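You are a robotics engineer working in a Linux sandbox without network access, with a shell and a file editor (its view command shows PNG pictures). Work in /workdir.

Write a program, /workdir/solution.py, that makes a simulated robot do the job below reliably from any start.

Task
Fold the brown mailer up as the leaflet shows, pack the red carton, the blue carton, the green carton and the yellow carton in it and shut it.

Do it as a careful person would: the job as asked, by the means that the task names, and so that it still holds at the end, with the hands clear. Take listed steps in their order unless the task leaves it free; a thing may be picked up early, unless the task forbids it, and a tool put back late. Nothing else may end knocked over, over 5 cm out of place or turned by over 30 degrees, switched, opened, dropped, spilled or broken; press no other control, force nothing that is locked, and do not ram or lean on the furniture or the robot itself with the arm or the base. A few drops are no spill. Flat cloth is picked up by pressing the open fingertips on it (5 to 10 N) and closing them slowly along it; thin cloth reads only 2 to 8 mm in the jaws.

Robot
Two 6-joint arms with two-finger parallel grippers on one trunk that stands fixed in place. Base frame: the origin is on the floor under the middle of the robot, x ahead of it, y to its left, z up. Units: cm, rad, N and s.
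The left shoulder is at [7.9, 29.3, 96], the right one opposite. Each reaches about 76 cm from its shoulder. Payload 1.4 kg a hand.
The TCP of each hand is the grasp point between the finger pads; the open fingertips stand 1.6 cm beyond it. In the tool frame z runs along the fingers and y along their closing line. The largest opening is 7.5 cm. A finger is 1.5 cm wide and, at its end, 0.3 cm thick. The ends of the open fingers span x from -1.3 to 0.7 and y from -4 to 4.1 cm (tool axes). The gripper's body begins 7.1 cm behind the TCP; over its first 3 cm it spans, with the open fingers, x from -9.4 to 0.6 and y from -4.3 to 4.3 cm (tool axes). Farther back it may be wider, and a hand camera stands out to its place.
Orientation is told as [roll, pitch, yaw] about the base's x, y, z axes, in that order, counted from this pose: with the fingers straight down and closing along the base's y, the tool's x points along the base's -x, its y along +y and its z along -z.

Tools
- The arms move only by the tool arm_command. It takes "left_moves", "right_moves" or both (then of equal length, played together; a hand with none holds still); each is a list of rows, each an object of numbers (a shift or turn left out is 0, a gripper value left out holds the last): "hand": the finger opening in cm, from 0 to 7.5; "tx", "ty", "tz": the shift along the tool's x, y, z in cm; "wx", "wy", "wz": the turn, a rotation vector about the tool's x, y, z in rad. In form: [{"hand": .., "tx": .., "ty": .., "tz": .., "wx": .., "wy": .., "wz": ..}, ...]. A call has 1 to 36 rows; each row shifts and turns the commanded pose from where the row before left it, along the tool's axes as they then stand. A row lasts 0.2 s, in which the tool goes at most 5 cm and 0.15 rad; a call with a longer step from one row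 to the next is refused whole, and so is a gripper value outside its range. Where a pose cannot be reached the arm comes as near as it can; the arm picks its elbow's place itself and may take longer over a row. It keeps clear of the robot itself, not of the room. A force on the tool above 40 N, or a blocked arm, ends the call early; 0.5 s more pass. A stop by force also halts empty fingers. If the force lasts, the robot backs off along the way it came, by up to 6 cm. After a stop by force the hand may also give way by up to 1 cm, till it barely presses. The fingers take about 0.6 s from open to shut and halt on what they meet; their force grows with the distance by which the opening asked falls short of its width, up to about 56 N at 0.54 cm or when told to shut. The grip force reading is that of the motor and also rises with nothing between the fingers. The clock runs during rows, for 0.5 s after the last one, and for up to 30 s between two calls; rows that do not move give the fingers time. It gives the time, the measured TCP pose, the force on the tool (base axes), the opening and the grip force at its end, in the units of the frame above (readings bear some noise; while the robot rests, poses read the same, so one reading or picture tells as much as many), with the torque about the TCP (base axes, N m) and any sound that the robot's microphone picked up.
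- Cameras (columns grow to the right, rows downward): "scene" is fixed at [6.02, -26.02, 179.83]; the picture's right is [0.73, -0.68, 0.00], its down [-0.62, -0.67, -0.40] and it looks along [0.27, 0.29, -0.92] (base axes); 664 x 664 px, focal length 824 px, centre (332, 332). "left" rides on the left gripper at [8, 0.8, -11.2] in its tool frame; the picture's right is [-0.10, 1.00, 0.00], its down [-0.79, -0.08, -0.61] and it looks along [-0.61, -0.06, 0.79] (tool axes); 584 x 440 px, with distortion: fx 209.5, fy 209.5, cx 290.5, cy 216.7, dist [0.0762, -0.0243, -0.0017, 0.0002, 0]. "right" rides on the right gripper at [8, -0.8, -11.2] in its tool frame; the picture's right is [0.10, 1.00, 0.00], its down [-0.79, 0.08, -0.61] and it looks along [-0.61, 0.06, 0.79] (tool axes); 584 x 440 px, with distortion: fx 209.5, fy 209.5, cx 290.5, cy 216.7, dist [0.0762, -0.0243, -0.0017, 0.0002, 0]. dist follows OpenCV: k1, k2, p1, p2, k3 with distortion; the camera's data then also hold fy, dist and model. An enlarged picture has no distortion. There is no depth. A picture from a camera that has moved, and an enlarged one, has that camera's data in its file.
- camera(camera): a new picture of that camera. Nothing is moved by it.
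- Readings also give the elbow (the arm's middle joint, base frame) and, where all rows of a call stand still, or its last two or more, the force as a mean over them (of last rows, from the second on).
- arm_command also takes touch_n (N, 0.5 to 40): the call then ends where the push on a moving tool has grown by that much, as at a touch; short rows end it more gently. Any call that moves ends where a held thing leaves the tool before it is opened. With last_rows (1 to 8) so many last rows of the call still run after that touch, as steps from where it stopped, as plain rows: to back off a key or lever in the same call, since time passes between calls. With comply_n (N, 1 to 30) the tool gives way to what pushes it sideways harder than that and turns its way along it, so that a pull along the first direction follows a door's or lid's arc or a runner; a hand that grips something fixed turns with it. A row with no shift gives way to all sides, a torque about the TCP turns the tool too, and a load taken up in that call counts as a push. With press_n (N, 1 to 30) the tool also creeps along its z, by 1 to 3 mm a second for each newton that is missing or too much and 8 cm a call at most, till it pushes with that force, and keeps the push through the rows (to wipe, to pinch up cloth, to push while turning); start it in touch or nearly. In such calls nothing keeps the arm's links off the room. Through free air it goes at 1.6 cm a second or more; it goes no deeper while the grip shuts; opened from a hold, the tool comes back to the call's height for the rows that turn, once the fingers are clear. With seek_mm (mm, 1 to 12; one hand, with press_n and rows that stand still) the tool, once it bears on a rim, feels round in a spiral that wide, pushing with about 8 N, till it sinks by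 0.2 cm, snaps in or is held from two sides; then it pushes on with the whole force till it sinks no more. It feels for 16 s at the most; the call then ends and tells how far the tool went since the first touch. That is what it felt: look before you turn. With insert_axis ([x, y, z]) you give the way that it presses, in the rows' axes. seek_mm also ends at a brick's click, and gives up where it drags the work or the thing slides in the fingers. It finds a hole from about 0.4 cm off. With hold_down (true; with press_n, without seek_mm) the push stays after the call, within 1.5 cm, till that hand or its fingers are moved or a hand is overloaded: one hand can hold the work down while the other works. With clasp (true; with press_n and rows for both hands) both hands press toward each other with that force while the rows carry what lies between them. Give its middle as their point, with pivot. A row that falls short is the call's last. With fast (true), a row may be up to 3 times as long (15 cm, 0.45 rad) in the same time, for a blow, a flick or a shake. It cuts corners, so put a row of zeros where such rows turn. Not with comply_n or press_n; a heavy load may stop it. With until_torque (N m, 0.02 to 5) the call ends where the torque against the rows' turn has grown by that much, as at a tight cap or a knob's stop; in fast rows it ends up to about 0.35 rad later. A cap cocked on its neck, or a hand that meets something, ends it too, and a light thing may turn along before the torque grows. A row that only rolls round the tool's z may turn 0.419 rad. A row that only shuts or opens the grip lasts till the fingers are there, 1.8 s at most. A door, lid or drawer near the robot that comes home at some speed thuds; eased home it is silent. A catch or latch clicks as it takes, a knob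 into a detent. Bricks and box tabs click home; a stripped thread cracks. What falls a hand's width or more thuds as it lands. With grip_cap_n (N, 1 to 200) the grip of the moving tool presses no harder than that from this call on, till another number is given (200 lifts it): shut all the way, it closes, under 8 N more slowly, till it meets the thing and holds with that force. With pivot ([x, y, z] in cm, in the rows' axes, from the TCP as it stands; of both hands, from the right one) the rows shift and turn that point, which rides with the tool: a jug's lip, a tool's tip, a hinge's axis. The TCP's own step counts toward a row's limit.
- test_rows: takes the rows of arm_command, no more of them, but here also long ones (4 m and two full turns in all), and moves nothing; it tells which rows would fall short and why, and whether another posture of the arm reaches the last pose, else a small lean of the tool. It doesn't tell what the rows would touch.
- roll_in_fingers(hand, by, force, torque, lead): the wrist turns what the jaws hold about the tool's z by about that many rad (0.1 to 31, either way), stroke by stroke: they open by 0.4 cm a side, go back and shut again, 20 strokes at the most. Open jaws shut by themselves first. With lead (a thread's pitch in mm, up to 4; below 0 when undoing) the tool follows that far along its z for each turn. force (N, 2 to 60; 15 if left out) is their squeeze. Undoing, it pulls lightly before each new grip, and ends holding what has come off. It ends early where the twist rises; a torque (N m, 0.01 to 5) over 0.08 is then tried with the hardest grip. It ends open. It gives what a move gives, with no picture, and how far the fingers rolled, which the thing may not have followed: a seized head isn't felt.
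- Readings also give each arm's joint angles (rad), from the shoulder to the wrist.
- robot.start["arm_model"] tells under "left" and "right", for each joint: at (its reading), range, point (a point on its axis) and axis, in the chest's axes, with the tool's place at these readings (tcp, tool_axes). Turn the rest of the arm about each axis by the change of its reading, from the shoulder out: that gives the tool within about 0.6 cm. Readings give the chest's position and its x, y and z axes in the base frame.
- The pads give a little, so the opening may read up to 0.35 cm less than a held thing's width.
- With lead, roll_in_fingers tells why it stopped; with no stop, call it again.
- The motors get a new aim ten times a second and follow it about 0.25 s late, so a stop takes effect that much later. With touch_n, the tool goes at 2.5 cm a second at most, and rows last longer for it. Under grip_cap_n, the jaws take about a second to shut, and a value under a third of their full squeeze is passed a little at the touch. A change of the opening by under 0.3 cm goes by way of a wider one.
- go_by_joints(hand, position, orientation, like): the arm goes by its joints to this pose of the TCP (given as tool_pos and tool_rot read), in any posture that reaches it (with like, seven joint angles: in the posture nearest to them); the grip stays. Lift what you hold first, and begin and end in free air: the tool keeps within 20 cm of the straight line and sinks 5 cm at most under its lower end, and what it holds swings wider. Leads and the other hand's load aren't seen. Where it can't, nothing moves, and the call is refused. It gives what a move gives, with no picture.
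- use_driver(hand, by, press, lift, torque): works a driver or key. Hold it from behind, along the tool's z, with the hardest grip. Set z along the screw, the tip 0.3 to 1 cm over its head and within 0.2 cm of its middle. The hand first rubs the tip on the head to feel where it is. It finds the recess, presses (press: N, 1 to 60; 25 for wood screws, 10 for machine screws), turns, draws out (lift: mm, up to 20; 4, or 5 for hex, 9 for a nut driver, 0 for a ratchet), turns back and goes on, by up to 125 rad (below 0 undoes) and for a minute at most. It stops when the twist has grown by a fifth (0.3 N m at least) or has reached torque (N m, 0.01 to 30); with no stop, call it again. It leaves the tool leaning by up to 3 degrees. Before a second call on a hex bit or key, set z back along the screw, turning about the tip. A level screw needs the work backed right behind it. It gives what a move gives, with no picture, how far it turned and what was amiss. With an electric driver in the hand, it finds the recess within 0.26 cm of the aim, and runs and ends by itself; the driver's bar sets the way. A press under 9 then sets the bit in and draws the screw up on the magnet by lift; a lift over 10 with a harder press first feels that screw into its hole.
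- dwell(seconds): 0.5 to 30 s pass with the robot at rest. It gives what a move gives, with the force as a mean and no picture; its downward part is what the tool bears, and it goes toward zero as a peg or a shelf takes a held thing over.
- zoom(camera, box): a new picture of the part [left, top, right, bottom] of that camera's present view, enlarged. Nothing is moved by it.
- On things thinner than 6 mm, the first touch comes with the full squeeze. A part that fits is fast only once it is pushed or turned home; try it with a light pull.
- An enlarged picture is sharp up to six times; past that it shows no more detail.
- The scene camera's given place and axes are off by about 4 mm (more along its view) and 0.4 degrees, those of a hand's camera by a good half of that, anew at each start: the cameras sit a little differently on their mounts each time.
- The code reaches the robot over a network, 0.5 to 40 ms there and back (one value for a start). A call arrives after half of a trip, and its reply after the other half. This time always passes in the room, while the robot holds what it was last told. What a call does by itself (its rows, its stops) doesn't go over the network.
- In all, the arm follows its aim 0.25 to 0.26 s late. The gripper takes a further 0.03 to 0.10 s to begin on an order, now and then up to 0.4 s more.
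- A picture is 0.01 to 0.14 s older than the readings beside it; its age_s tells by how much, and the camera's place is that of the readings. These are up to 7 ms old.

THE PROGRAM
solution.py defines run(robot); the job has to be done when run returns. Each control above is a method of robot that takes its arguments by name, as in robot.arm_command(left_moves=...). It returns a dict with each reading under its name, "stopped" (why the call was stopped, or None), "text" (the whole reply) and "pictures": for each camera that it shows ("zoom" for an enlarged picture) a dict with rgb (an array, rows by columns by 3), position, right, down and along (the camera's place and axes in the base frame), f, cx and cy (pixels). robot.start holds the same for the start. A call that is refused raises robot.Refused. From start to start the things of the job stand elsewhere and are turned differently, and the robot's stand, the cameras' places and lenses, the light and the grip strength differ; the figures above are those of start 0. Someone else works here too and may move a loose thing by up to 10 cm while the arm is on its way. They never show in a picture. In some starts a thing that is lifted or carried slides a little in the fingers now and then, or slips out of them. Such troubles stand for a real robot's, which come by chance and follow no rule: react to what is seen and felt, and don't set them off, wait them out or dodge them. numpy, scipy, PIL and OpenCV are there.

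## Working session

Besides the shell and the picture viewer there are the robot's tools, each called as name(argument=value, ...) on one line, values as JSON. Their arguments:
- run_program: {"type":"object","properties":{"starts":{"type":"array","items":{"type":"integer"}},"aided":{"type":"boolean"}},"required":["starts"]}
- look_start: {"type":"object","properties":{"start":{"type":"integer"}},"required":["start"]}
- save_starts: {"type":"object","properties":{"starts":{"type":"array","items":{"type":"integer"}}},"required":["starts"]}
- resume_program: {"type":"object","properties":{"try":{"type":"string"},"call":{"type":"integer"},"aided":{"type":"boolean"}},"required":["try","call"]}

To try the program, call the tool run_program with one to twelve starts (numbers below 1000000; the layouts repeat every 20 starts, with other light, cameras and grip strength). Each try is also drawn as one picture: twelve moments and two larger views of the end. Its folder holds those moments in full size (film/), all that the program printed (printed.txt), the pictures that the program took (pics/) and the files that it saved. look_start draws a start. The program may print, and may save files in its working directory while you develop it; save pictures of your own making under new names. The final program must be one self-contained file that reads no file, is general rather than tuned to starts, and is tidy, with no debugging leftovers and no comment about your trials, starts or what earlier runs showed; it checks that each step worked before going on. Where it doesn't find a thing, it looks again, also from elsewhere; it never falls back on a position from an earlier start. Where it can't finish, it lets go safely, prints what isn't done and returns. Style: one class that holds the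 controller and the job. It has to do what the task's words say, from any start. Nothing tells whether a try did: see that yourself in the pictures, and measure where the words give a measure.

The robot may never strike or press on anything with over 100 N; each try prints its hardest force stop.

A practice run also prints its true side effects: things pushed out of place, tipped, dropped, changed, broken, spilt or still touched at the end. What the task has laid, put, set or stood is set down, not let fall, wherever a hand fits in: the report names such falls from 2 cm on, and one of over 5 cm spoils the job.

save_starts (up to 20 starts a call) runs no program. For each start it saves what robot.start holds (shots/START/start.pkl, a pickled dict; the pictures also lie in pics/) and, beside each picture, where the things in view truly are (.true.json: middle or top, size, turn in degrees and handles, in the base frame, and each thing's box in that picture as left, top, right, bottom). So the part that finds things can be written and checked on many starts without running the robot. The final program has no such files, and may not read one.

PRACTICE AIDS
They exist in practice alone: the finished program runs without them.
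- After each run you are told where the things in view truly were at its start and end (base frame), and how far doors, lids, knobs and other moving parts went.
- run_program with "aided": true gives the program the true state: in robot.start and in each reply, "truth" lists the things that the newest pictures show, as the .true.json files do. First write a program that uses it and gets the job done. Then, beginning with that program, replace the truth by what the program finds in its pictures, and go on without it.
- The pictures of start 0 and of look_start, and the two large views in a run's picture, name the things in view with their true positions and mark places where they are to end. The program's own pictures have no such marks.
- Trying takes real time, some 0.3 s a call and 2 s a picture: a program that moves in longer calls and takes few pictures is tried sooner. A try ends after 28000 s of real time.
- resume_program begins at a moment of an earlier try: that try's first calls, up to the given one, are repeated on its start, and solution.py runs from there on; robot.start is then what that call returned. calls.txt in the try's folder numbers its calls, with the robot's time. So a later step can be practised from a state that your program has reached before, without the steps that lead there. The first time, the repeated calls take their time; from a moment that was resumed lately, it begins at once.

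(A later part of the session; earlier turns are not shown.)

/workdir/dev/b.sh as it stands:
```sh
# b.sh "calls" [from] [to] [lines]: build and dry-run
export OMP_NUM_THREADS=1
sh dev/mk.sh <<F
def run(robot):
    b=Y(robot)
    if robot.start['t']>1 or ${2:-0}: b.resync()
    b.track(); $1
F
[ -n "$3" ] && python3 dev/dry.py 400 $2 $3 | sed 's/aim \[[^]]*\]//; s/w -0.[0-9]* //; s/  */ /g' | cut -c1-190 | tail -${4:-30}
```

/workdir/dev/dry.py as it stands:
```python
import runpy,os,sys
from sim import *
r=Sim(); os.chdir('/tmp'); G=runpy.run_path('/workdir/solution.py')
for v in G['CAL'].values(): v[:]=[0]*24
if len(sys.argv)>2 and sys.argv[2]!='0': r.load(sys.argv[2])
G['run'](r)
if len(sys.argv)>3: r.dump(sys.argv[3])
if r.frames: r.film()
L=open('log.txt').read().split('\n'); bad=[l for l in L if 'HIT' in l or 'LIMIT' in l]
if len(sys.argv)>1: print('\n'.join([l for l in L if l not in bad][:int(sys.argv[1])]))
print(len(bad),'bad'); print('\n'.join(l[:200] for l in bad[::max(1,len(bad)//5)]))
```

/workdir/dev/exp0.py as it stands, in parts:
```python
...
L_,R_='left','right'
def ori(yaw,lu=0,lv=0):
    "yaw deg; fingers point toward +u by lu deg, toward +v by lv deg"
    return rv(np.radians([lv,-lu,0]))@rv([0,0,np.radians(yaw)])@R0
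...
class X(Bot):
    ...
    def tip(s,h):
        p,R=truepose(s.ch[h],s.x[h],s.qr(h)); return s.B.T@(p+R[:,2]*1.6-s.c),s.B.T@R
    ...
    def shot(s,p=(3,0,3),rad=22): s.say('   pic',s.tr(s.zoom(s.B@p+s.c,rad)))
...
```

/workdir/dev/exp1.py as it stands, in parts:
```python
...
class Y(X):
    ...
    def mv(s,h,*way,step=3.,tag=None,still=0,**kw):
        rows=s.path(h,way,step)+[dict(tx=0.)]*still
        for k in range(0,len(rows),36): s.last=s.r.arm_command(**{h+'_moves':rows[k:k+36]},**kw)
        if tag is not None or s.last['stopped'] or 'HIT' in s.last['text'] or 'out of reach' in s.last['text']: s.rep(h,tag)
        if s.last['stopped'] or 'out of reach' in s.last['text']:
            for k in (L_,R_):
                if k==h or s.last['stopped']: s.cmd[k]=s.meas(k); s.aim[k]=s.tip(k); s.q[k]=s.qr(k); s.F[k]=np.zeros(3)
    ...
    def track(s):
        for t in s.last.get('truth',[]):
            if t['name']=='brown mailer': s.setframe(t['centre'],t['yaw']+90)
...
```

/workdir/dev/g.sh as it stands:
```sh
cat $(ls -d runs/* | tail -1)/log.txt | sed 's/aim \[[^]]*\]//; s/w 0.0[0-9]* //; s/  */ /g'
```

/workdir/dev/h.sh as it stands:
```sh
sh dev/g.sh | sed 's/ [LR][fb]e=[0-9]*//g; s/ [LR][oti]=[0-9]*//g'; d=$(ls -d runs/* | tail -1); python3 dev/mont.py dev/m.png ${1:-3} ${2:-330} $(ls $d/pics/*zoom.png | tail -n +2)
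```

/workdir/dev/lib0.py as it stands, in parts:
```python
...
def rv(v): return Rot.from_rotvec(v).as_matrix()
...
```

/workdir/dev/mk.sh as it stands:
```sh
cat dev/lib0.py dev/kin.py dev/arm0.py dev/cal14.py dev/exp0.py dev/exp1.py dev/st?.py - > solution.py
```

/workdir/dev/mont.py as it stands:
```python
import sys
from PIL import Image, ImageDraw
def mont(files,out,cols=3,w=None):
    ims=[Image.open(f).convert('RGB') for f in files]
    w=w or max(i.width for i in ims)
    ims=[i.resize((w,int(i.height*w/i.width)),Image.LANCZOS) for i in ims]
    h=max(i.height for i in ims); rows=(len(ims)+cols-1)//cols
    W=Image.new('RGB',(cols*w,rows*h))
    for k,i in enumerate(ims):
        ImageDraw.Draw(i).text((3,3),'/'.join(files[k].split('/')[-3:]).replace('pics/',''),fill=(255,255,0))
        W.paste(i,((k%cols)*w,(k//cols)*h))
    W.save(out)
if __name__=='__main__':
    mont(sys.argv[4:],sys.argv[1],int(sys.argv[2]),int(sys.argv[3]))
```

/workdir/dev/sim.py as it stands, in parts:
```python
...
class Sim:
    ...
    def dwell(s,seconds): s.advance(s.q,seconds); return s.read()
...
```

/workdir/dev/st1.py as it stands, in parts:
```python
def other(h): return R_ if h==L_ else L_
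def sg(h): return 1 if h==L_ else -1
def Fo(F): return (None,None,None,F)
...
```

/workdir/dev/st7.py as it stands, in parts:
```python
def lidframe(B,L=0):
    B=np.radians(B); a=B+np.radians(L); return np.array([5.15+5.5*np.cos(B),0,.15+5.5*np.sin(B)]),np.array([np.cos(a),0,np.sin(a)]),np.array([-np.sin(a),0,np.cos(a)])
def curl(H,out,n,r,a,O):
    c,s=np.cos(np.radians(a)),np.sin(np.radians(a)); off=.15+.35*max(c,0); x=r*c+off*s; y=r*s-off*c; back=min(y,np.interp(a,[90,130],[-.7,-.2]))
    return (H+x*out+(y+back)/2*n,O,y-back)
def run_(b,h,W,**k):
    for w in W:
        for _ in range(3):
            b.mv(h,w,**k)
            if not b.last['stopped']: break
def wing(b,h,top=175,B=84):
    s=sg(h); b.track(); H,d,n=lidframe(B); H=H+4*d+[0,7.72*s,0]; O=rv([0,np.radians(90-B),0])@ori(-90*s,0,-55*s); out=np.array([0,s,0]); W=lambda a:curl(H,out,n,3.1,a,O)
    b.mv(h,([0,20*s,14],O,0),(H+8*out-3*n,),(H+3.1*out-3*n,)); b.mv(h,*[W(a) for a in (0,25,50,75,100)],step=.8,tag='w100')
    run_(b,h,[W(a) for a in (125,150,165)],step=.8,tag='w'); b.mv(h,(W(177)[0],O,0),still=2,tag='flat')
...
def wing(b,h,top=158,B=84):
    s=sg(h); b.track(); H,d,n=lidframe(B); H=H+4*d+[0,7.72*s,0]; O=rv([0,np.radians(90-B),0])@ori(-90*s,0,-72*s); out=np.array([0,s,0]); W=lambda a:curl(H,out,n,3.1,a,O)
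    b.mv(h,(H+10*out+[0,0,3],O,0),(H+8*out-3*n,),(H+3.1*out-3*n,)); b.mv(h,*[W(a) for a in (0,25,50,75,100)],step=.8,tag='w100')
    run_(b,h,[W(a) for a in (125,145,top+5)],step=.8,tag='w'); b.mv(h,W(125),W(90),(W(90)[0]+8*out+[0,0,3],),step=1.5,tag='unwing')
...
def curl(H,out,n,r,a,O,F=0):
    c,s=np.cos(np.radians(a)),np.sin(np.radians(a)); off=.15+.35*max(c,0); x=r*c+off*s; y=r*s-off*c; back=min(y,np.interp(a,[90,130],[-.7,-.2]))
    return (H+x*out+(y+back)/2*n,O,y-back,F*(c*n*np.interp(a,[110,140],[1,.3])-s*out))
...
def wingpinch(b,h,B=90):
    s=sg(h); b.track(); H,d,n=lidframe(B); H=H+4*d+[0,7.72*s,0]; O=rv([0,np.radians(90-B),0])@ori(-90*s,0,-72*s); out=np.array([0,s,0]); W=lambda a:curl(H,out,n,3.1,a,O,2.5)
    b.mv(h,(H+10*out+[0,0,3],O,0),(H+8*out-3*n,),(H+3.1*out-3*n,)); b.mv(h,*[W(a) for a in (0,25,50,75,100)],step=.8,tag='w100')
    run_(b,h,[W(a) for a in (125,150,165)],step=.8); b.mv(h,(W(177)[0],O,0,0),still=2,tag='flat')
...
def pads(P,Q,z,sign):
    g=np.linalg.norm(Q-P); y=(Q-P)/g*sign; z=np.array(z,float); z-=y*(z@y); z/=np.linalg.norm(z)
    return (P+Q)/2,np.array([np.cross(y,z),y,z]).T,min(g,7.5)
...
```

resume_program(try="035_start14", call=197, aided=true)

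```text
start 14: the program ran to its end; ended at 441 s after 34 calls; force stops 0; side effects: mailer left roll is still touched; picture: runs/036_start14/film.png
truly, at the start (base frame, cm): brown mailer middle [33.5, 0.3, 74.1], turned -83.0 degrees; red carton middle [50.5, 20.3, 75.0], turned -134.0 degrees; brown mailer inside top [33.9, 0.3, 74.3], turned -83.0 degrees; blue carton middle [49.8, -21.6, 75.0], turned 89.0 degrees; green carton middle [58.0, 20.4, 75.0], turned 83.0 degrees; yellow carton middle [55.6, -16.1, 75.0], turned -110.0 degrees; brown mailer right inner wall middle [35.6, -17.3, 74.1], turned to -0.0 degrees (shut 90.0, open 0.0); brown mailer left inner wall middle [31.3, 17.8, 74.1], turned to -0.0 degrees (shut 90.0, open 0.0); brown mailer right wall top middle [35.3, -14.3, 74.1], turned to -0.0 degrees (shut 90.0, open 0.0); brown mailer right front ear middle [27.1, -11.3, 74.1], turned to -0.0 degrees (shut 90.0, open 0.0); brown mailer left wall top middle [31.7, 14.8, 74.1], turned to -0.0 degrees (shut 90.0, open 0.0); brown mailer right outer wall middle [34.9, -11.3, 74.1], turned to -0.0 degrees (shut 90.0, open 0.0)
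truly, at the end (base frame, cm): brown mailer middle [35.7, -0.5, 74.2], turned -90.0 degrees; red carton middle [50.9, 20.4, 75.0], turned -131.0 degrees; blue carton middle [50.5, -21.6, 75.0], turned 76.0 degrees; green carton middle [58.0, 20.4, 75.0], turned 83.0 degrees; yellow carton middle [55.6, -16.1, 75.0], turned -110.0 degrees; brown mailer left wall top middle [35.7, 8.0, 79.7], turned to 80.5 degrees (shut 90.0, open 0.0); brown mailer left lid wing middle [35.6, 6.8, 81.5], turned to 103.2 degrees (shut 90.0, open 0.0); brown mailer left outer wall middle [35.7, 8.3, 76.9], turned to 90.3 degrees (shut 90.0, open 0.0); brown mailer left inner wall middle [35.7, 7.6, 77.1], turned to 98.7 degrees (shut 90.0, open 0.0); brown mailer left front ear middle [32.8, 8.0, 76.7], turned to 89.7 degrees (shut 90.0, open 0.0); brown mailer lid middle [37.0, -0.5, 82.9], turned to 47.6 degrees (shut 90.0, open 0.0); brown mailer back wall middle [40.8, -0.4, 76.9], turned to 91.4 degrees (shut 90.0, open 0.0); brown mailer tuck flap middle [31.7, -0.5, 84.3], turned to 91.8 degrees (shut 90.0, open 0.0); brown mailer right lid wing middle [35.7, -8.2, 81.5], turned to 87.7 degrees (shut 90.0, open 0.0); brown mailer front wall middle [30.7, -0.5, 76.9], turned to 91.3 degrees (shut 90.0, open 0.0); brown mailer right wall top middle [35.8, -9.0, 79.7], turned to 78.5 degrees (shut 90.0, open 0.0)
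truly, parts that move: brown mailer right inner wall turns from 90 (shut) to 0 (open) degrees: -0 at the start, -0 to 101.4 on the way, 101.3 at the end; brown mailer left inner wall turns from 90 (shut) to 0 (open) degrees: -0 at the start, -0 to 99.4 on the way, 98.7 at the end; brown mailer right wall top turns from 90 (shut) to 0 (open) degrees: -0 at the start, -0 to 78.5 on the way, 78.5 at the end; brown mailer right front ear turns from 90 (shut) to 0 (open) degrees: -0 at the start, -0 to -0 on the way, -0 at the end; brown mailer left wall top turns from 90 (shut) to 0 (open) degrees: -0 at the start, -0 to 81.3 on the way, 80.5 at the end; brown mailer right outer wall turns from 90 (shut) to 0 (open) degrees: -0 at the start, -0 to 89.6 on the way, 89.6 at the end; brown mailer left front ear turns from 90 (shut) to 0 (open) degrees: 89.5 at the start, 89.4 to 89.9 on the way, 89.7 at the end; brown mailer left outer wall turns from 90 (shut) to 0 (open) degrees: 90 at the start, 89.5 to 90.4 on the way, 90.3 at the end
```

```bash
cd /workdir; sh dev/h.sh
```

```text
w100 369.8 r at [ 3.85 -7.49 9.33] F [ 2.1 -2.8 -1.8] w 3.65 box[34.4 0. 0.2] 1/0 Lw=172 Rw=99 B~96 T=95
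w 370.8 r at [ 3.81 -6.36 9.32] F [ 2.9 -2.9 -1.3] w 2.88 box[34.7 0. 0.2] 2/0 Lw=172 Rw=123 B~93 T=95
w 371.7 r at [ 4.15 -5.59 9.38] F [-2.9 -2.7 1.4] w 2.08 box[34.9 0. 0.2] 2/0 Lw=172 Rw=141 B~91 T=95
w 373.0 r at [ 4.77 -4.97 9.38] F [-3.7 -2.1 1.9] w 0.98 box[35. 0. 0.2] 2/0 Lw=172 Rw=166 B~90 T=95
unwing 375.5 r at [ 4.3 -15.88 12.57] F [-3. 1.5 0.6] w 3.79 box[35.1 -0.1 0.2] 3/0 Lw=172 B~90 T=95 B=88 Rw=85
unwing 378.2 l at [ 5.03 12.63 12.13] F [-2.4 -1.7 0.2] w 2.98 box[35.7 -0.4 0.1] 1/0 Lw=103 Rw=85
 pic box[35.7 -0.4 0.1] 1/0 Lw=103 Rw=85
top 382.5 l at [0.89 8.59 5.78] F [-1.8 0.9 16.5] box[35.7 -0.4 0.1] 1/0 Lw=103 Rw=85 B~88 B=88
lid62 389.4 r at [-2.17 -0.01 10.18] F [4.8 1.3 2.3] box[35.7 -0.4 0.1] 1/0 Lw=103 T=95 B~91 Lid=58 Rw=88 F=89
rest 391.7 r at [ 0.36 -2.25 17.02] F [-5.1 -1.8 -0.9] w 5.48 box[35.7 -0.4 0.1] 1/0 Lw=103 T=95 B~91 Lid=27 Rw=85 B=91
c 393.7 r at [-0.84 -2.38 13.52] F [-3.9 -1.2 -1. ] w 5.48 box[35.7 -0.4 0.1] 1/0 Lw=103 T=95 B~91 Lid=29 Rw=85
c 394.8 r at [-2.47 -2.35 11.88] F [4.2 0.8 0.3] w 5.0 box[35.7 -0.4 0.1] 1/0 Lw=103 T=95 B~91 Lid=44 Rw=87
c 396.0 r at [-2.83 -2.32 10.26] F [2.7 1.5 1.5] w 4.29 box[35.7 -0.4 0.1] 0/0 Lw=103 T=95 B~91 Lid=53 Rw=87
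c 397.2 r at [-2.94 -2.3 8.85] F [2.9 1. 1.7] w 3.59 box[35.7 -0.4 0.1] 0/0 Lw=103 T=95 B~91 Lid=61 Rw=88
c 398.1 r at [-3.35 -2.4 7.87] F [1.9 0.6 3.5] w 3.6 box[35.7 -0.4 0.1] 0/0 Lw=103 T=91 B~91 Lid=68 Rw=88 F=89
c 399.1 r at [-3.62 -2.44 6.95] F [0.6 0.4 3.9] w 3.63 box[35.7 -0.4 0.1] 0/0 Lw=103 T=87 B~91 Lid=75 F=91 Rw=88
c 399.8 r at [-3.76 -2.47 6.56] F [-2.2 -1.5 8.2] w 3.64 box[35.7 -0.4 0.1] 0/0 Lw=103 T=84 B~91 Lid=77 F=91 Rw=88
c 401.2 r at [-2.72 -1.86 7.65] F [-1.2 -0.3 1.9] w 5.05 box[35.7 -0.4 0.1] 1/0 Lw=103 T=95 B~91 Lid=66 Rw=88 F=91
c 402.1 r at [-3.13 -1.84 6.78] F [ 1.7 -0.1 4. ] w 4.77 box[35.7 -0.4 0.1] 0/0 Lw=103 T=86 B~91 Lid=76 F=91 Rw=88
c 403.1 r at [-3.26 -1.85 5.96] F [-0.9 -2.6 12. ] w 4.77 box[35.7 -0.4 0.1] 0/0 Lw=103 B~91 Lid=83 T=68 F=91 Rw=88
press 404.4 r at [-3.33 -2.01 5.79] F [-1.2 -0.8 15.6] w 4.81 box[35.7 -0.4 0.1] 0/0 Lw=103 B~91 Lid=84 T=63 F=91 Rw=88
off 410.0 r at [ 0.24 -15.17 14.89] F [ 3. 0. -0.6] w 4.75 box[35.7 -0.4 0.1] 0/0 Lw=103 B~90 Lid=47 B=91 T=91 Rw=87
 pic box[35.7 -0.4 0.1] 0/0 Lw=103 B~90 Lid=47 B=91 T=91 Rw=87
 pic box[35.7 -0.5 0.2] 0/0 Lw=103 B~90 Lid=47 B=91 T=91 Rw=87
```

View /workdir/dev/m.png

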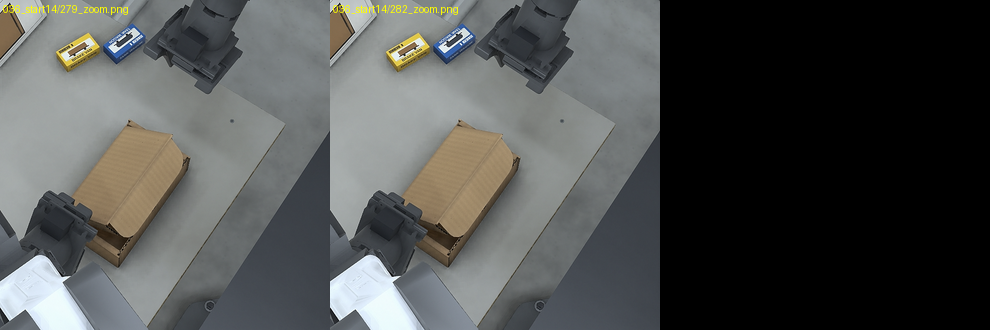

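```bash
cd /workdir; cat >> dev/st7.py <<'E'
def shut(b,h):
    o=other(h); s=sg(h); b.track(); O=ori(-90*s,0,-25*s)
    def W(a,T=None,g=6.5,x=.15):
        H,d,n=lidframe(91,a-1); K=H+9.9*d+[0,2*s,0]; Q=K-3*d-x*n; A=Q-g*np.array([1,0,.2*min(a,50)/50])
        if T: c,si=np.cos(np.radians(T)),np.sin(np.radians(T)); A=K+2.4*(c*d+si*n)-.15*(c*n-si*d)
        return (*pads(A,Q,O[:,2],s),.7*n)
    w=W(0,x=1.3,g=7.5); b.mv(h,([3,14*s,20],O,7.5),(w[0]+[0,2*s,6],),w)
    b.mv(h,*[W(a) for a in (0,15,30,48)],step=1,tag='lid48')
    run_(b,h,[W(48,g=5),W(48,g=3.8),W(50,120),W(57,120),W(64,120),W(71,120),W(73,g=4.5),W(82,g=4.5),W(90,g=4.5)],step=.7,tag='c')
    b.mv(h,Fo([0,0,-10]),still=2,tag='press'); b.mv(h,(b.aim[h][0]+[0,0,2],None,None,0),([0,2*s,14],),([0,15*s,15],),step=1,tag='off'); b.shot(); b.last=b.r.dwell(seconds=30); b.shot()
E
sh dev/b.sh "stage7(b)"
```

```text
(no output)
```

resume_program(try="035_start14", call=197, aided=true)

```text
start 14: the program ran to its end; ended at 437 s after 33 calls; force stops 0; side effects: mailer left side is still touched; picture: runs/037_start14/film.png
truly, at the start (base frame, cm): brown mailer middle [33.5, 0.3, 74.1], turned -83.0 degrees; red carton middle [50.5, 20.3, 75.0], turned -134.0 degrees; brown mailer inside top [33.9, 0.3, 74.3], turned -83.0 degrees; blue carton middle [49.8, -21.6, 75.0], turned 89.0 degrees; green carton middle [58.0, 20.4, 75.0], turned 83.0 degrees; yellow carton middle [55.6, -16.1, 75.0], turned -110.0 degrees; brown mailer right inner wall middle [35.6, -17.3, 74.1], turned to -0.0 degrees (shut 90.0, open 0.0); brown mailer left inner wall middle [31.3, 17.8, 74.1], turned to -0.0 degrees (shut 90.0, open 0.0); brown mailer right wall top middle [35.3, -14.3, 74.1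], turned to -0.0 degrees (shut 90.0, open 0.0); brown mailer right front ear middle [27.1, -11.3, 74.1], turned to -0.0 degrees (shut 90.0, open 0.0); brown mailer left wall top middle [31.7, 14.8, 74.1], turned to -0.0 degrees (shut 90.0, open 0.0); brown mailer right outer wall middle [34.9, -11.3, 74.1], turned to -0.0 degrees (shut 90.0, open 0.0)
truly, at the end (base frame, cm): brown mailer middle [35.7, -0.7, 74.1], turned -90.0 degrees; red carton middle [50.9, 20.4, 75.0], turned -131.0 degrees; blue carton middle [50.5, -21.6, 75.0], turned 76.0 degrees; green carton middle [58.0, 20.4, 75.0], turned 83.0 degrees; yellow carton middle [55.6, -16.1, 75.0], turned -110.0 degrees; brown mailer left wall top middle [35.7, 7.9, 79.7], turned to 80.5 degrees (shut 90.0, open 0.0); brown mailer left lid wing middle [35.8, 6.6, 82.0], turned to 103.0 degrees (shut 90.0, open 0.0); brown mailer left outer wall middle [35.7, 8.2, 76.9], turned to 89.6 degrees (shut 90.0, open 0.0); brown mailer left inner wall middle [35.7, 7.5, 77.1], turned to 98.7 degrees (shut 90.0, open 0.0); brown mailer lid middle [37.2, -0.7, 83.3], turned to 42.1 degrees (shut 90.0, open 0.0); brown mailer right lid wing middle [35.7, -8.5, 81.9], turned to 87.4 degrees (shut 90.0, open 0.0); brown mailer back wall middle [40.7, -0.7, 76.9], turned to 91.4 degrees (shut 90.0, open 0.0); brown mailer tuck flap middle [32.2, -0.6, 85.1], turned to 95.6 degrees (shut 90.0, open 0.0); brown mailer right wall top middle [35.6, -9.2, 79.7], turned to 78.5 degrees (shut 90.0, open 0.0); brown mailer front wall middle [30.5, -0.6, 76.9], turned to 89.2 degrees (shut 90.0, open 0.0); brown mailer right outer wall middle [35.6, -9.5, 76.9], turned to 89.6 degrees (shut 90.0, open 0.0)
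truly, parts that move: brown mailer right inner wall turns from 90 (shut) to 0 (open) degrees: -0 at the start, -0 to 101.3 on the way, 100.6 at the end; brown mailer left inner wall turns from 90 (shut) to 0 (open) degrees: -0 at the start, -0 to 98.8 on the way, 98.7 at the end; brown mailer right wall top turns from 90 (shut) to 0 (open) degrees: -0 at the start, -0 to 78.5 on the way, 78.5 at the end; brown mailer right front ear turns from 90 (shut) to 0 (open) degrees: -0 at the start, -0 to -0 on the way, -0 at the end; brown mailer left wall top turns from 90 (shut) to 0 (open) degrees: -0 at the start, -0 to 80.5 on the way, 80.5 at the end; brown mailer right outer wall turns from 90 (shut) to 0 (open) degrees: -0 at the start, -0 to 89.6 on the way, 89.6 at the end; brown mailer left lid wing turns from 90 (shut) to 0 (open) degrees: 172 at the start, 103 to 172 on the way, 103 at the end; brown mailer right lid wing turns from 90 (shut) to 0 (open) degrees: 0.2 at the start, -0.8 to 167 on the way, 87.4 at the end
```

```bash
cd /workdir; sh dev/h.sh | tail -15
```

```text
lid48 388.2 r at [-2.87 -2.29 9.74] F [3.8 0.3 3.5] w 6.66 box[35.6 -0.5 0.1] 0/0 Lw=103 T=95 B~92 Lid=42 Rw=87 F=89
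c 389.2 r at [-2.23 -2.19 10. ] F [-1.8 -3.1 1.6] w 5.06 box[35.2 -0.5 0.1] -3/0 Lw=103 T=107 B~96 Lid=39 Rw=87 F=89
c 390.4 r at [-2.02 -2.17 10.09] F [-2.5 -0.8 2. ] w 3.91 box[35.4 -0.5 0.1] -2/0 Lw=103 T=110 B~94 Lid=44 Rw=87 F=89
c 391.7 r at [-2.05 -2.15 10.05] F [-4.9 -3.8 5.7] w 3.03 box[35.4 -0.5 0.1] -2/0 Lw=103 T=116 B~94 Lid=47 Rw=87 F=89
c 392.9 r at [-2.55 -2.09 9.45] F [-3.4 -2.3 2.2] w 3.05 stopped in row 2 (right hand): the held thing left the tool; the commanded pose is now the measured one box[35.4 -0.5 0.1] -2/0 Lw=103 T=116 B~94 Lid=54 Rw=87 F=89
c 394.1 r at [-2.88 -2.02 8.75] F [ 0.1 -0.2 2.8] w 3.02 box[35.4 -0.5 0.1] -2/0 Lw=103 T=116 B~94 Lid=60 Rw=88 F=89
c 395.1 r at [-3.26 -2.05 7.76] F [2. 2. 1.] w 3.01 box[35.4 -0.5 0.1] -2/0 Lw=103 T=116 B~94 Lid=68 Rw=88 F=89
c 396.0 r at [-3.56 -2.09 6.82] F [-1.9 -1.5 3.8] w 3.03 box[35.4 -0.5 0.1] -2/0 Lw=103 T=116 B~94 Lid=74 F=89 Rw=88
c 397.5 r at [-2.85 -1.54 7.72] F [-1.3 -0.9 2.6] w 4.63 box[35.5 -0.5 0.1] -1/0 T=105 Lw=103 B~93 Lid=63 Rw=88 F=89
c 398.5 r at [-3.58 -1.56 6.68] F [ 1.4 -0.4 4.7] w 4.63 box[35.3 -0.6 0.1] -2/0 Lw=103 T=101 B~95 Lid=74 F=89 Rw=88
c 399.4 r at [-3.7 -1.58 6.02] F [-1.7 -5.9 25. ] w 4.57 box[35.3 -0.6 0.1] -2/0 Lw=103 T=98 B~95 Lid=80 F=89 Rw=88
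press 400.9 r at [-3.94 -1.85 5.6 ] F [-0.2 -2.7 24.6] w 4.59 box[35.3 -0.6 0.1] -2/0 Lw=103 T=98 B~95 Lid=80 F=89 Rw=88
off 406.5 r at [ 0.21 -14.98 14.74] F [ 3.9 1.8 -0.2] w 4.62 box[35.7 -0.7 0.1] 0/0 Lw=103 B~91 Lid=42 Rw=87 B=91 T=95 F=89
 pic box[35.7 -0.7 0.1] 0/0 Lw=103 B~91 Lid=42 Rw=87 B=91 T=95 F=89
 pic box[35.7 -0.7 0.1] 0/0 Lw=103 B~91 Lid=42 Rw=87 B=91 T=95 F=89
```

View /workdir/dev/m.png

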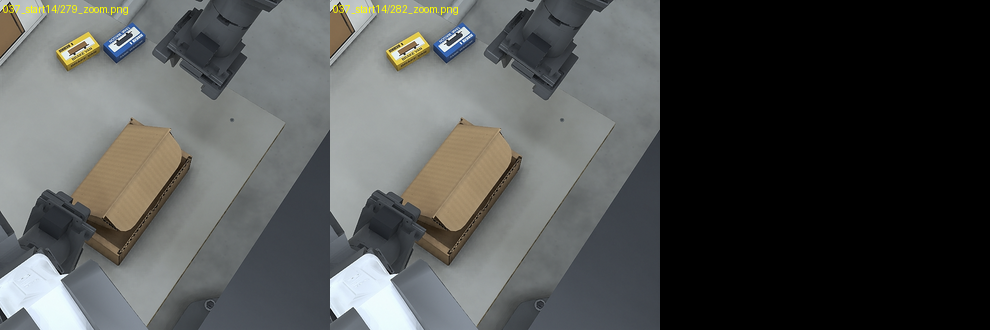

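```bash
cd /workdir; sed -i 's/W(73,g=4.5),W(82,g=4.5),W(90,g=4.5)/W(75,g=4.5),W(80,g=6.5),W(86,g=6.5),W(90,g=6.5)/; s/\.2\*min(a,50)\/50/np.interp(a,[0,50,75,85],[0,.2,.2,0])/' dev/st7.py; sh dev/b.sh "stage7(b)"
```

```text
(no output)
```

resume_program(try="035_start14", call=197, aided=true)

```text
start 14: the program ran to its end; ended at 437 s after 34 calls; force stops 0; side effects: none; picture: runs/038_start14/film.png
truly, at the start (base frame, cm): brown mailer middle [33.5, 0.3, 74.1], turned -83.0 degrees; red carton middle [50.5, 20.3, 75.0], turned -134.0 degrees; brown mailer inside top [33.9, 0.3, 74.3], turned -83.0 degrees; blue carton middle [49.8, -21.6, 75.0], turned 89.0 degrees; green carton middle [58.0, 20.4, 75.0], turned 83.0 degrees; yellow carton middle [55.6, -16.1, 75.0], turned -110.0 degrees; brown mailer right inner wall middle [35.6, -17.3, 74.1], turned to -0.0 degrees (shut 90.0, open 0.0); brown mailer left inner wall middle [31.3, 17.8, 74.1], turned to -0.0 degrees (shut 90.0, open 0.0); brown mailer right wall top middle [35.3, -14.3, 74.1], turned to -0.0 degrees (shut 90.0, open 0.0); brown mailer right front ear middle [27.1, -11.3, 74.1], turned to -0.0 degrees (shut 90.0, open 0.0); brown mailer left wall top middle [31.7, 14.8, 74.1], turned to -0.0 degrees (shut 90.0, open 0.0); brown mailer right outer wall middle [34.9, -11.3, 74.1], turned to -0.0 degrees (shut 90.0, open 0.0)
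truly, at the end (base frame, cm): brown mailer middle [34.4, -1.4, 74.1], turned -92.0 degrees; red carton middle [50.9, 20.4, 75.0], turned -131.0 degrees; blue carton middle [50.5, -21.6, 75.0], turned 76.0 degrees; green carton middle [58.0, 20.4, 75.0], turned 83.0 degrees; yellow carton middle [55.6, -16.1, 75.0], turned -110.0 degrees; brown mailer left wall top middle [34.7, 7.1, 79.7], turned to 80.5 degrees (shut 90.0, open 0.0); brown mailer left lid wing middle [34.5, 5.9, 81.3], turned to 103.1 degrees (shut 90.0, open 0.0); brown mailer left outer wall middle [34.7, 7.5, 76.9], turned to 89.6 degrees (shut 90.0, open 0.0); brown mailer left inner wall middle [34.7, 6.7, 77.1], turned to 98.7 degrees (shut 90.0, open 0.0); brown mailer lid middle [35.5, -1.4, 82.8], turned to 50.1 degrees (shut 90.0, open 0.0); brown mailer right lid wing middle [34.0, -9.2, 81.2], turned to 87.7 degrees (shut 90.0, open 0.0); brown mailer back wall middle [39.5, -1.5, 76.9], turned to 91.4 degrees (shut 90.0, open 0.0); brown mailer right wall top middle [34.2, -9.9, 79.7], turned to 78.8 degrees (shut 90.0, open 0.0); brown mailer tuck flap middle [30.3, -1.3, 83.8], turned to 95.6 degrees (shut 90.0, open 0.0); brown mailer front wall middle [29.2, -1.2, 76.9], turned to 89.1 degrees (shut 90.0, open 0.0); brown mailer right outer wall middle [34.1, -10.2, 76.9], turned to 89.6 degrees (shut 90.0, open 0.0)
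truly, parts that move: brown mailer right inner wall turns from 90 (shut) to 0 (open) degrees: -0 at the start, -0 to 101.3 on the way, 100.3 at the end; brown mailer left inner wall turns from 90 (shut) to 0 (open) degrees: -0 at the start, -0 to 98.8 on the way, 98.7 at the end; brown mailer right wall top turns from 90 (shut) to 0 (open) degrees: -0 at the start, -0 to 78.8 on the way, 78.8 at the end; brown mailer right front ear turns from 90 (shut) to 0 (open) degrees: -0 at the start, -0 to -0 on the way, -0 at the end; brown mailer left wall top turns from 90 (shut) to 0 (open) degrees: -0 at the start, -0 to 80.5 on the way, 80.5 at the end; brown mailer right outer wall turns from 90 (shut) to 0 (open) degrees: -0 at the start, -0 to 89.6 on the way, 89.6 at the end; brown mailer left lid wing turns from 90 (shut) to 0 (open) degrees: 172 at the start, 103.1 to 172 on the way, 103.1 at the end; brown mailer right lid wing turns from 90 (shut) to 0 (open) degrees: 0.2 at the start, -1.2 to 167 on the way, 87.7 at the end
```

```bash
cd /workdir; sh dev/h.sh | tail -10
```

```text
c 393.8 r at [-3.16 -2.02 7.87] F [1.4 1.1 0.2] w 2.99 box[35.7 -0.6 0.1] 0/0 Lw=103 T=115 B~92 Lid=67 Rw=88 F=89
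c 394.8 r at [-3.52 -2.11 6.94] F [-0.5 -0.7 4.6] w 2.99 box[35.7 -0.6 0.1] 0/0 Lw=103 T=112 B~92 Lid=73 F=89 Rw=88
c 396.3 r at [-2.79 -1.48 7.57] F [ 1. -1. 2.1] w 4.62 box[35.8 -0.6 0.1] 0/0 T=104 Lw=103 B~91 Lid=65 F=89 Rw=88
c 397.2 r at [-4.18 -1.68 6.96] F [-1.6 -1.9 3.1] w 6.55 box[35.3 -0.7 0.1] -1/0 T=102 Lw=103 B~96 Lid=71 F=89 Rw=88
c 398.2 r at [-4.45 -1.71 6.4 ] F [-0.7 -1.2 3.4] w 6.55 box[35.1 -0.8 0.1] -2/0 T=97 Lw=103 B~97 Lid=81 F=89 Rw=88
c 398.9 r at [-4.54 -1.75 5.98] F [0.1 0.9 4.4] w 6.55 box[35.1 -0.8 0.1] -2/0 Lw=103 T=95 B~98 Lid=86 F=89 Rw=88
press 400.5 r at [-5.09 -2.18 5.49] F [0.7 0.3 6.2] w 6.55 box[34.7 -1.2 0.1] -2/0 B~103 Lid=91 T=95 F=89 Lw=103 Rw=88
off 406.2 r at [ 0.01 -15.15 14.63] F [2.8 0.8 0.2] w 6.47 box[34.4 -1.4 0.1] -2/0 Lw=103 B~106 Lid=50 Rw=87 B=91 T=95 F=89
 pic box[34.4 -1.4 0.1] -2/0 Lw=103 B~106 Lid=50 Rw=87 B=91 T=95 F=89
 pic box[34.4 -1.4 0.1] -2/0 Lw=103 B~106 Lid=50 Rw=87 B=91 T=95 F=89
```

View /workdir/dev/m.png

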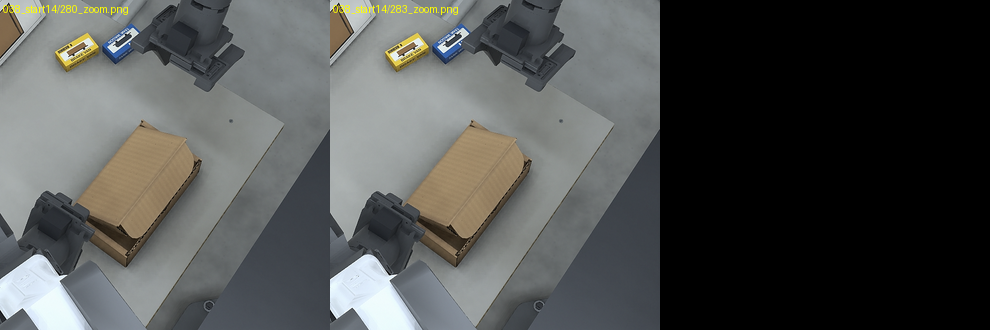

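```bash
cd /workdir
cat >> dev/st7.py <<'E'
def servo(b,h,w,tag=None,n=1,step=.7,fmax=9):
    w=list(w)+[None]*(4-len(w)); base=np.zeros(3) if w[3] is None else w[3]
    for k in range(n):
        run_(b,h,[(*w[:3],base+b.I)],step=step,tag=tag if k==n-1 else None); e=b.aim[h][0]-b.tip(h)[0]; b.I=np.clip(b.I+e*[1.8,1.8,0],-4,4)
def close(b,h,B=88):
    o=other(h); s=sg(h); b.track(); H,d,n=lidframe(B); H=H+9.9*d+[0,1*s,0]; O=ori(-90*s,0,-25*s); W=lambda a,F=0:curl(H,d,n,3.2,a,O,F)
    b.mv(h,([3,16*s,20],O,0),(H+6*d-2.5*n+[0,5*s,0],),(H+3.2*d-2.5*n,)); b.mv(h,*[W(a,5) for a in (0,25,50)],step=.8,tag='t50'); b.mv(h,*[W(a,4) for a in (75,95)],step=.8,tag='t95')
    b.mv(o,(None,None,4),still=1); p,R=b.aim[o]; b.mv(o,(p-9*R[:,2],),step=1.5,tag='unwing'); b.track(); b.shot(); b.I=np.zeros(3)
    def W(a,T,gap,B,F):
        H,d,n=lidframe(B,a+90-B); K=H+9.9*d+[0,1*s,0]; c,si=np.cos(np.radians(T)),np.sin(np.radians(T)); A=K+3*(c*d+si*n)-.15*(c*n-si*d); Q=K-min(3,1+a/12)*d-(.15+gap)*n
        return (*pads(A,Q,O[:,2],s),-F*d+(1.2*n if F==0 else 0))
    for w in ((0,98,1.5,88,4),(12,102,1.5,88,4),(25,106,1.2,88,4),(25,106,1.2,88,4),(25,110,0,88,2),(38,110,0,91,0),(50,110,0,91,0),(58,110,0,91,0),(65,110,0,91,0),(71,110,0,91,0)): servo(b,h,W(*w),'c%d'%w[0])
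    def W(a,g):
        H,d,n=lidframe(91,a-1); Q=H+6.9*d+[0,s,0]-.15*n; return pads(Q-g*np.array([1,0,np.interp(a,[72,85],[.3,0])]),Q,O[:,2],s)
    for w in ((73,4.5),(80,5.5),(86,6),(92,6)): servo(b,h,W(*w),'d%d'%w[0])
    b.mv(h,Fo([0,0,-6]),still=2,tag='press'); b.mv(h,(b.aim[h][0]+[0,0,2],None,None,0),([0,2*s,14],),([0,15*s,15],),step=.7,tag='off'); b.shot(); b.last=b.r.dwell(seconds=30); b.shot()
def stage7(b):
    wingpinch(b,R_,84); p,O=b.aim[L_]; b.mv(L_,(None,None,3),still=2); b.mv(L_,(p+[-3,0,8],),([-4,18,14],)); b.mv(R_,Fo([0,0,-5])); wing(b,L_,162,86); close(b,L_)
E
sh dev/b.sh "stage7(b)"
```

```text
(no output)
```

resume_program(try="032_start14", call=174, aided=true)

```text
start 14: the program ran to its end; ended at 416 s after 42 calls; force stops 0; side effects: mailer on the floor; picture: runs/039_start14/film.png
truly, at the start (base frame, cm): brown mailer middle [33.5, 0.3, 74.1], turned -83.0 degrees; red carton middle [50.5, 20.3, 75.0], turned -134.0 degrees; brown mailer inside top [33.9, 0.3, 74.3], turned -83.0 degrees; blue carton middle [49.8, -21.6, 75.0], turned 89.0 degrees; green carton middle [58.0, 20.4, 75.0], turned 83.0 degrees; yellow carton middle [55.6, -16.1, 75.0], turned -110.0 degrees; brown mailer right inner wall middle [35.6, -17.3, 74.1], turned to -0.0 degrees (shut 90.0, open 0.0); brown mailer left inner wall middle [31.3, 17.8, 74.1], turned to -0.0 degrees (shut 90.0, open 0.0); brown mailer right wall top middle [35.3, -14.3, 74.1], turned to -0.0 degrees (shut 90.0, open 0.0); brown mailer right front ear middle [27.1, -11.3, 74.1], turned to -0.0 degrees (shut 90.0, open 0.0); brown mailer left wall top middle [31.7, 14.8, 74.1], turned to -0.0 degrees (shut 90.0, open 0.0); brown mailer right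 outer wall middle [34.9, -11.3, 74.1], turned to -0.0 degrees (shut 90.0, open 0.0)
truly, at the end (base frame, cm): brown mailer middle [28.6, 1.7, 8.9], turned -131.0 degrees; red carton middle [50.9, 20.4, 75.0], turned -131.0 degrees; blue carton middle [50.5, -21.6, 75.0], turned 76.0 degrees; green carton middle [58.0, 20.4, 75.0], turned 83.0 degrees; yellow carton middle [55.6, -16.1, 75.0], turned -110.0 degrees; mailer leaflet middle [71.2, 1.9, 88.5], turned -91.0 degrees
truly, parts that move: brown mailer right inner wall turns from 90 (shut) to 0 (open) degrees: -0 at the start, -0 to 100.5 on the way, 100.5 at the end; brown mailer left inner wall turns from 90 (shut) to 0 (open) degrees: -0 at the start, -0 to 99.3 on the way, 98.6 at the end; brown mailer right wall top turns from 90 (shut) to 0 (open) degrees: -0 at the start, -0 to 78.6 on the way, 78.6 at the end; brown mailer right front ear turns from 90 (shut) to 0 (open) degrees: -0 at the start, -0 to -0 on the way, -0 at the end; brown mailer left wall top turns from 90 (shut) to 0 (open) degrees: -0 at the start, -0 to 81.8 on the way, 80.5 at the end; brown mailer right outer wall turns from 90 (shut) to 0 (open) degrees: -0 at the start, -0 to 89.6 on the way, 89.6 at the end; brown mailer left front ear turns from 90 (shut) to 0 (open) degrees: 89.5 at the start, 89.4 to 89.9 on the way, 89.4 at the end; brown mailer left outer wall turns from 90 (shut) to 0 (open) degrees: 90 at the start, 89.6 to 90.4 on the way, 89.6 at the end
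```

```bash
cd /workdir; sh dev/h.sh | tail -24
```

```text
w 348.4 l at [5.23 4.76 9.79] F [-3.1 1.4 1.1] w 1.11 box[32.7 -0.6 0.1] 7/0 Rw=16 B~111 B=91
unwing 351.0 l at [ 4.94 15.92 12.66] F [-3. -2.5 0.6] w 3.79 box[32.6 -0.6 0.1] 7/0 Rw=16 B~111 B=91
t50 356.0 l at [ 2.82 1.85 17.37] F [ 4.9 -3.9 0.6] w 2.87 box[29.5 -1.1 0.1] 16/0 Rw=16 B~121 Lid=2 B=91
t95 357.9 l at [ 4.01 1.56 15.04] F [ 1.6 -1.4 1.4] w 3.87 box[29.1 -1.1 0.1] 17/0 Rw=16 B~124 Lid=2 B=91
unwing 360.8 r at [ 7.63 -14.43 10.9 ] F [-3. 2.2 1.1] w 4.01 box[29.1 -1.1 0.1] 17/0 B~124 Lid=2 Rw=16 B=91
 pic box[29.1 -1.1 0.1] 17/0 B~91 Lid=2 Rw=16 B=91
c0 362.6 l at [ 4.91 1.86 14.32] F [ 3.2 -3.2 -0.2] w 4.67 box[26.9 -1.4 0.2] 26/0 B~113 Lid=2 Rw=16 B=91
c12 363.7 l at [ 2.93 1.05 13.69] F [ 2.2 -3.4 -0.5] w 4.85 box[25.9 -2.1 0.4] 25/5 B~122 Lid=2 Rw=16 B=91
c25 365.0 l at [ 1.61 0.87 12.42] F [ 2.7 -2.9 0. ] w 4.85 box[25.3 -2.4 0.6] 24/10 B~127 Lid=2 B=91 Rw=16
c25 365.8 l at [ 1.47 0.84 12.4 ] F [ 2.4 -2.6 0.4] w 4.85 box[25.2 -2.4 0.6] 24/10 B~127 Lid=2 B=91 Rw=16
c25 366.7 l at [ 1.05 0.68 12.36] F [-2.7 4. -0.4] w 3.65 box[25. -2.5 0.5] 24/8 B~129 Lid=1 B=91 Rw=16
c38 367.9 l at [-2.73 1.34 10.86] F [ 1.6 -3.8 -1.1] w 3.65 box[22.7 -2.9 0.3] 20/28 B~143 B=91 Rw=16
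c50 369.0 l at [-2.43 0.96 9.54] F [ 1.8 -3.1 -0.7] w 3.65 ['heard: thud, thud'] box[ 28.1 2.7 -65.9] -41/89
c58 369.9 l at [-2.71 0.97 8.75] F [-0.2 0.3 0.8] w 3.65 box[ 28.6 1.6 -65. ] -41/100
c65 370.9 l at [-2.75 1.07 7.95] F [ 0.1 -0. 2.8] w 3.65 box[ 28.6 1.7 -65.1] -41/99
c71 371.8 l at [-2.87 1.16 6.89] F [-1.1 -0.1 0.9] w 3.65 box[ 28.6 1.7 -65.1] -41/99
d73 373.4 l at [-2.53 -0.11 7.88] F [-0.7 -0.4 -2.6] w 4.63 box[ 28.6 1.7 -65.1] -41/99
d80 374.3 l at [-3.92 1.03 6.83] F [-1.3 3.7 0.1] w 5.55 box[ 28.6 1.7 -65.1] -41/99
d86 375.4 l at [-4.94 1.21 6.31] F [-1.2 3.1 1.1] w 6.05 box[ 28.6 1.7 -65.1] -41/99
d92 376.3 l at [-5.05 1.3 5.54] F [-0.9 2.4 1.6] w 6.05 box[ 28.6 1.7 -65.1] -41/99
press 377.6 l at [-5.16 1.84 5.22] F [ 0.1 -0.6 0.3] w 6.05 box[ 28.6 1.7 -65.1] -41/99
off 385.0 l at [ 0.24 14.79 15. ] F [ 1. -2.4 0.3] w 6.05 box[ 28.6 1.7 -65.1] -41/99
 pic box[ 28.6 1.7 -65.1] -41/99
 pic box[ 28.6 1.7 -65.1] -41/99
```

View /workdir/dev/m.png

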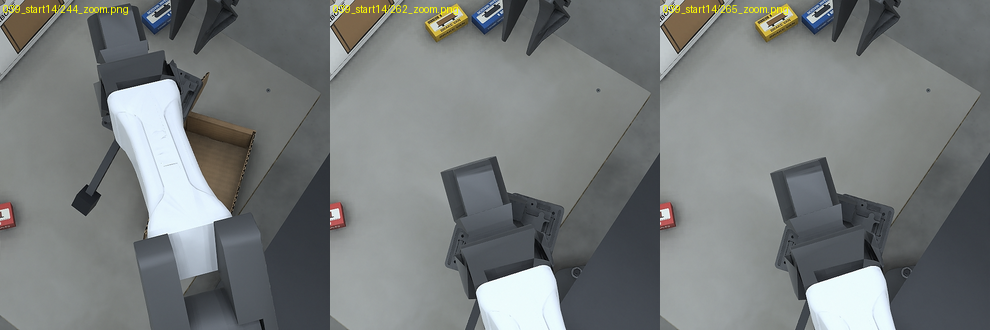

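```bash
cd /workdir; sh dev/h.sh | head -6; grep -n "335.6" runs/033_start14/calls.txt
```

```text
w100 330.5 r at [ 5.73 -7.43 9.8 ] F [ 3.1 -2.5 -0.8] w 3.59 box[34.6 0.4 0.2] -2/0 Rw=16 F=89
flat 334.3 r at [ 6.31 -4.66 9.84] F [-3.7 0.1 2.9] box[34.7 0.4 0.2] -1/0 Rw=16 B~95 F=89
w100 345.2 l at [4.23 7.37 9.69] F [ 1.4 1. -1.3] w 3.58 box[32.7 -0.6 0.1] 7/0 Rw=16 B~111 B=91
w 346.3 l at [4.42 6.06 9.76] F [-1.2 0.4 -0.6] w 2.89 box[32.7 -0.6 0.1] 7/0 Rw=16 B~111 B=91
w 347.2 l at [4.75 5.28 9.89] F [-2.6 -0.4 1.8] w 2.09 box[32.7 -0.6 0.1] 7/0 Rw=16 B~111 B=91
w 348.4 l at [5.23 4.76 9.79] F [-3.1 1.4 1.1] w 1.11 box[32.7 -0.6 0.1] 7/0 Rw=16 B~111 B=91
182:182 335.6 s arm_command
183:183 335.6 s zoom
```

```bash
cd /workdir; cat >> dev/st7.py <<'E'
def stage7(b):
    p,O=b.aim[R_]; b.mv(R_,(None,None,1.3),(p+[0,-1.3,-.8],rv([0,.08,0])@ori(90,0,72)),step=.7); b.mv(R_,(None,None,0),still=3,tag='repinch')
    p,O=b.aim[L_]; b.mv(L_,(None,None,3),still=2); b.mv(L_,(p+[-3,0,8],),([-4,18,14],)); b.mv(R_,Fo([0,0,-6])); wing(b,L_,162,86); close(b,L_)
E
sh dev/b.sh "stage7(b)"
```

```text
(no output)
```

resume_program(try="033_start14", call=182, aided=true)

```text
start 14: the program ran to its end; ended at 422 s after 38 calls; force stops 0; side effects: mailer on the floor; picture: runs/040_start14/film.png
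truly, at the start (base frame, cm): brown mailer middle [33.5, 0.3, 74.1], turned -83.0 degrees; red carton middle [50.5, 20.3, 75.0], turned -134.0 degrees; brown mailer inside top [33.9, 0.3, 74.3], turned -83.0 degrees; blue carton middle [49.8, -21.6, 75.0], turned 89.0 degrees; green carton middle [58.0, 20.4, 75.0], turned 83.0 degrees; yellow carton middle [55.6, -16.1, 75.0], turned -110.0 degrees; brown mailer right inner wall middle [35.6, -17.3, 74.1], turned to -0.0 degrees (shut 90.0, open 0.0); brown mailer left inner wall middle [31.3, 17.8, 74.1], turned to -0.0 degrees (shut 90.0, open 0.0); brown mailer right wall top middle [35.3, -14.3, 74.1], turned to -0.0 degrees (shut 90.0, open 0.0); brown mailer right front ear middle [27.1, -11.3, 74.1], turned to -0.0 degrees (shut 90.0, open 0.0); brown mailer left wall top middle [31.7, 14.8, 74.1], turned to -0.0 degrees (shut 90.0, open 0.0); brown mailer right outer wall middle [34.9, -11.3, 74.1], turned to -0.0 degrees (shut 90.0, open 0.0)
truly, at the end (base frame, cm): brown mailer middle [40.7, -13.9, 5.3], turned -25.0 degrees; red carton middle [50.9, 20.4, 75.0], turned -131.0 degrees; blue carton middle [50.5, -21.6, 75.0], turned 76.0 degrees; green carton middle [58.0, 20.4, 75.0], turned 83.0 degrees; yellow carton middle [55.6, -16.1, 75.0], turned -110.0 degrees; mailer leaflet middle [71.2, 1.9, 88.5], turned -91.0 degrees
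truly, parts that move: brown mailer right inner wall turns from 90 (shut) to 0 (open) degrees: -0 at the start, -0 to 101.4 on the way, 101.3 at the end; brown mailer left inner wall turns from 90 (shut) to 0 (open) degrees: -0 at the start, -0 to 99.3 on the way, 98.9 at the end; brown mailer right wall top turns from 90 (shut) to 0 (open) degrees: -0 at the start, -0 to 78.1 on the way, 78.1 at the end; brown mailer right front ear turns from 90 (shut) to 0 (open) degrees: -0 at the start, -0 to 89.4 on the way, 89.4 at the end; brown mailer left wall top turns from 90 (shut) to 0 (open) degrees: -0 at the start, -0 to 81.8 on the way, 80.2 at the end; brown mailer right outer wall turns from 90 (shut) to 0 (open) degrees: -0 at the start, -0 to 89.6 on the way, 89.6 at the end; brown mailer left front ear turns from 90 (shut) to 0 (open) degrees: 89.5 at the start, 89.4 to 89.9 on the way, 89.4 at the end; brown mailer left outer wall turns from 90 (shut) to 0 (open) degrees: 90 at the start, 89.5 to 90.4 on the way, 89.5 at the end
```

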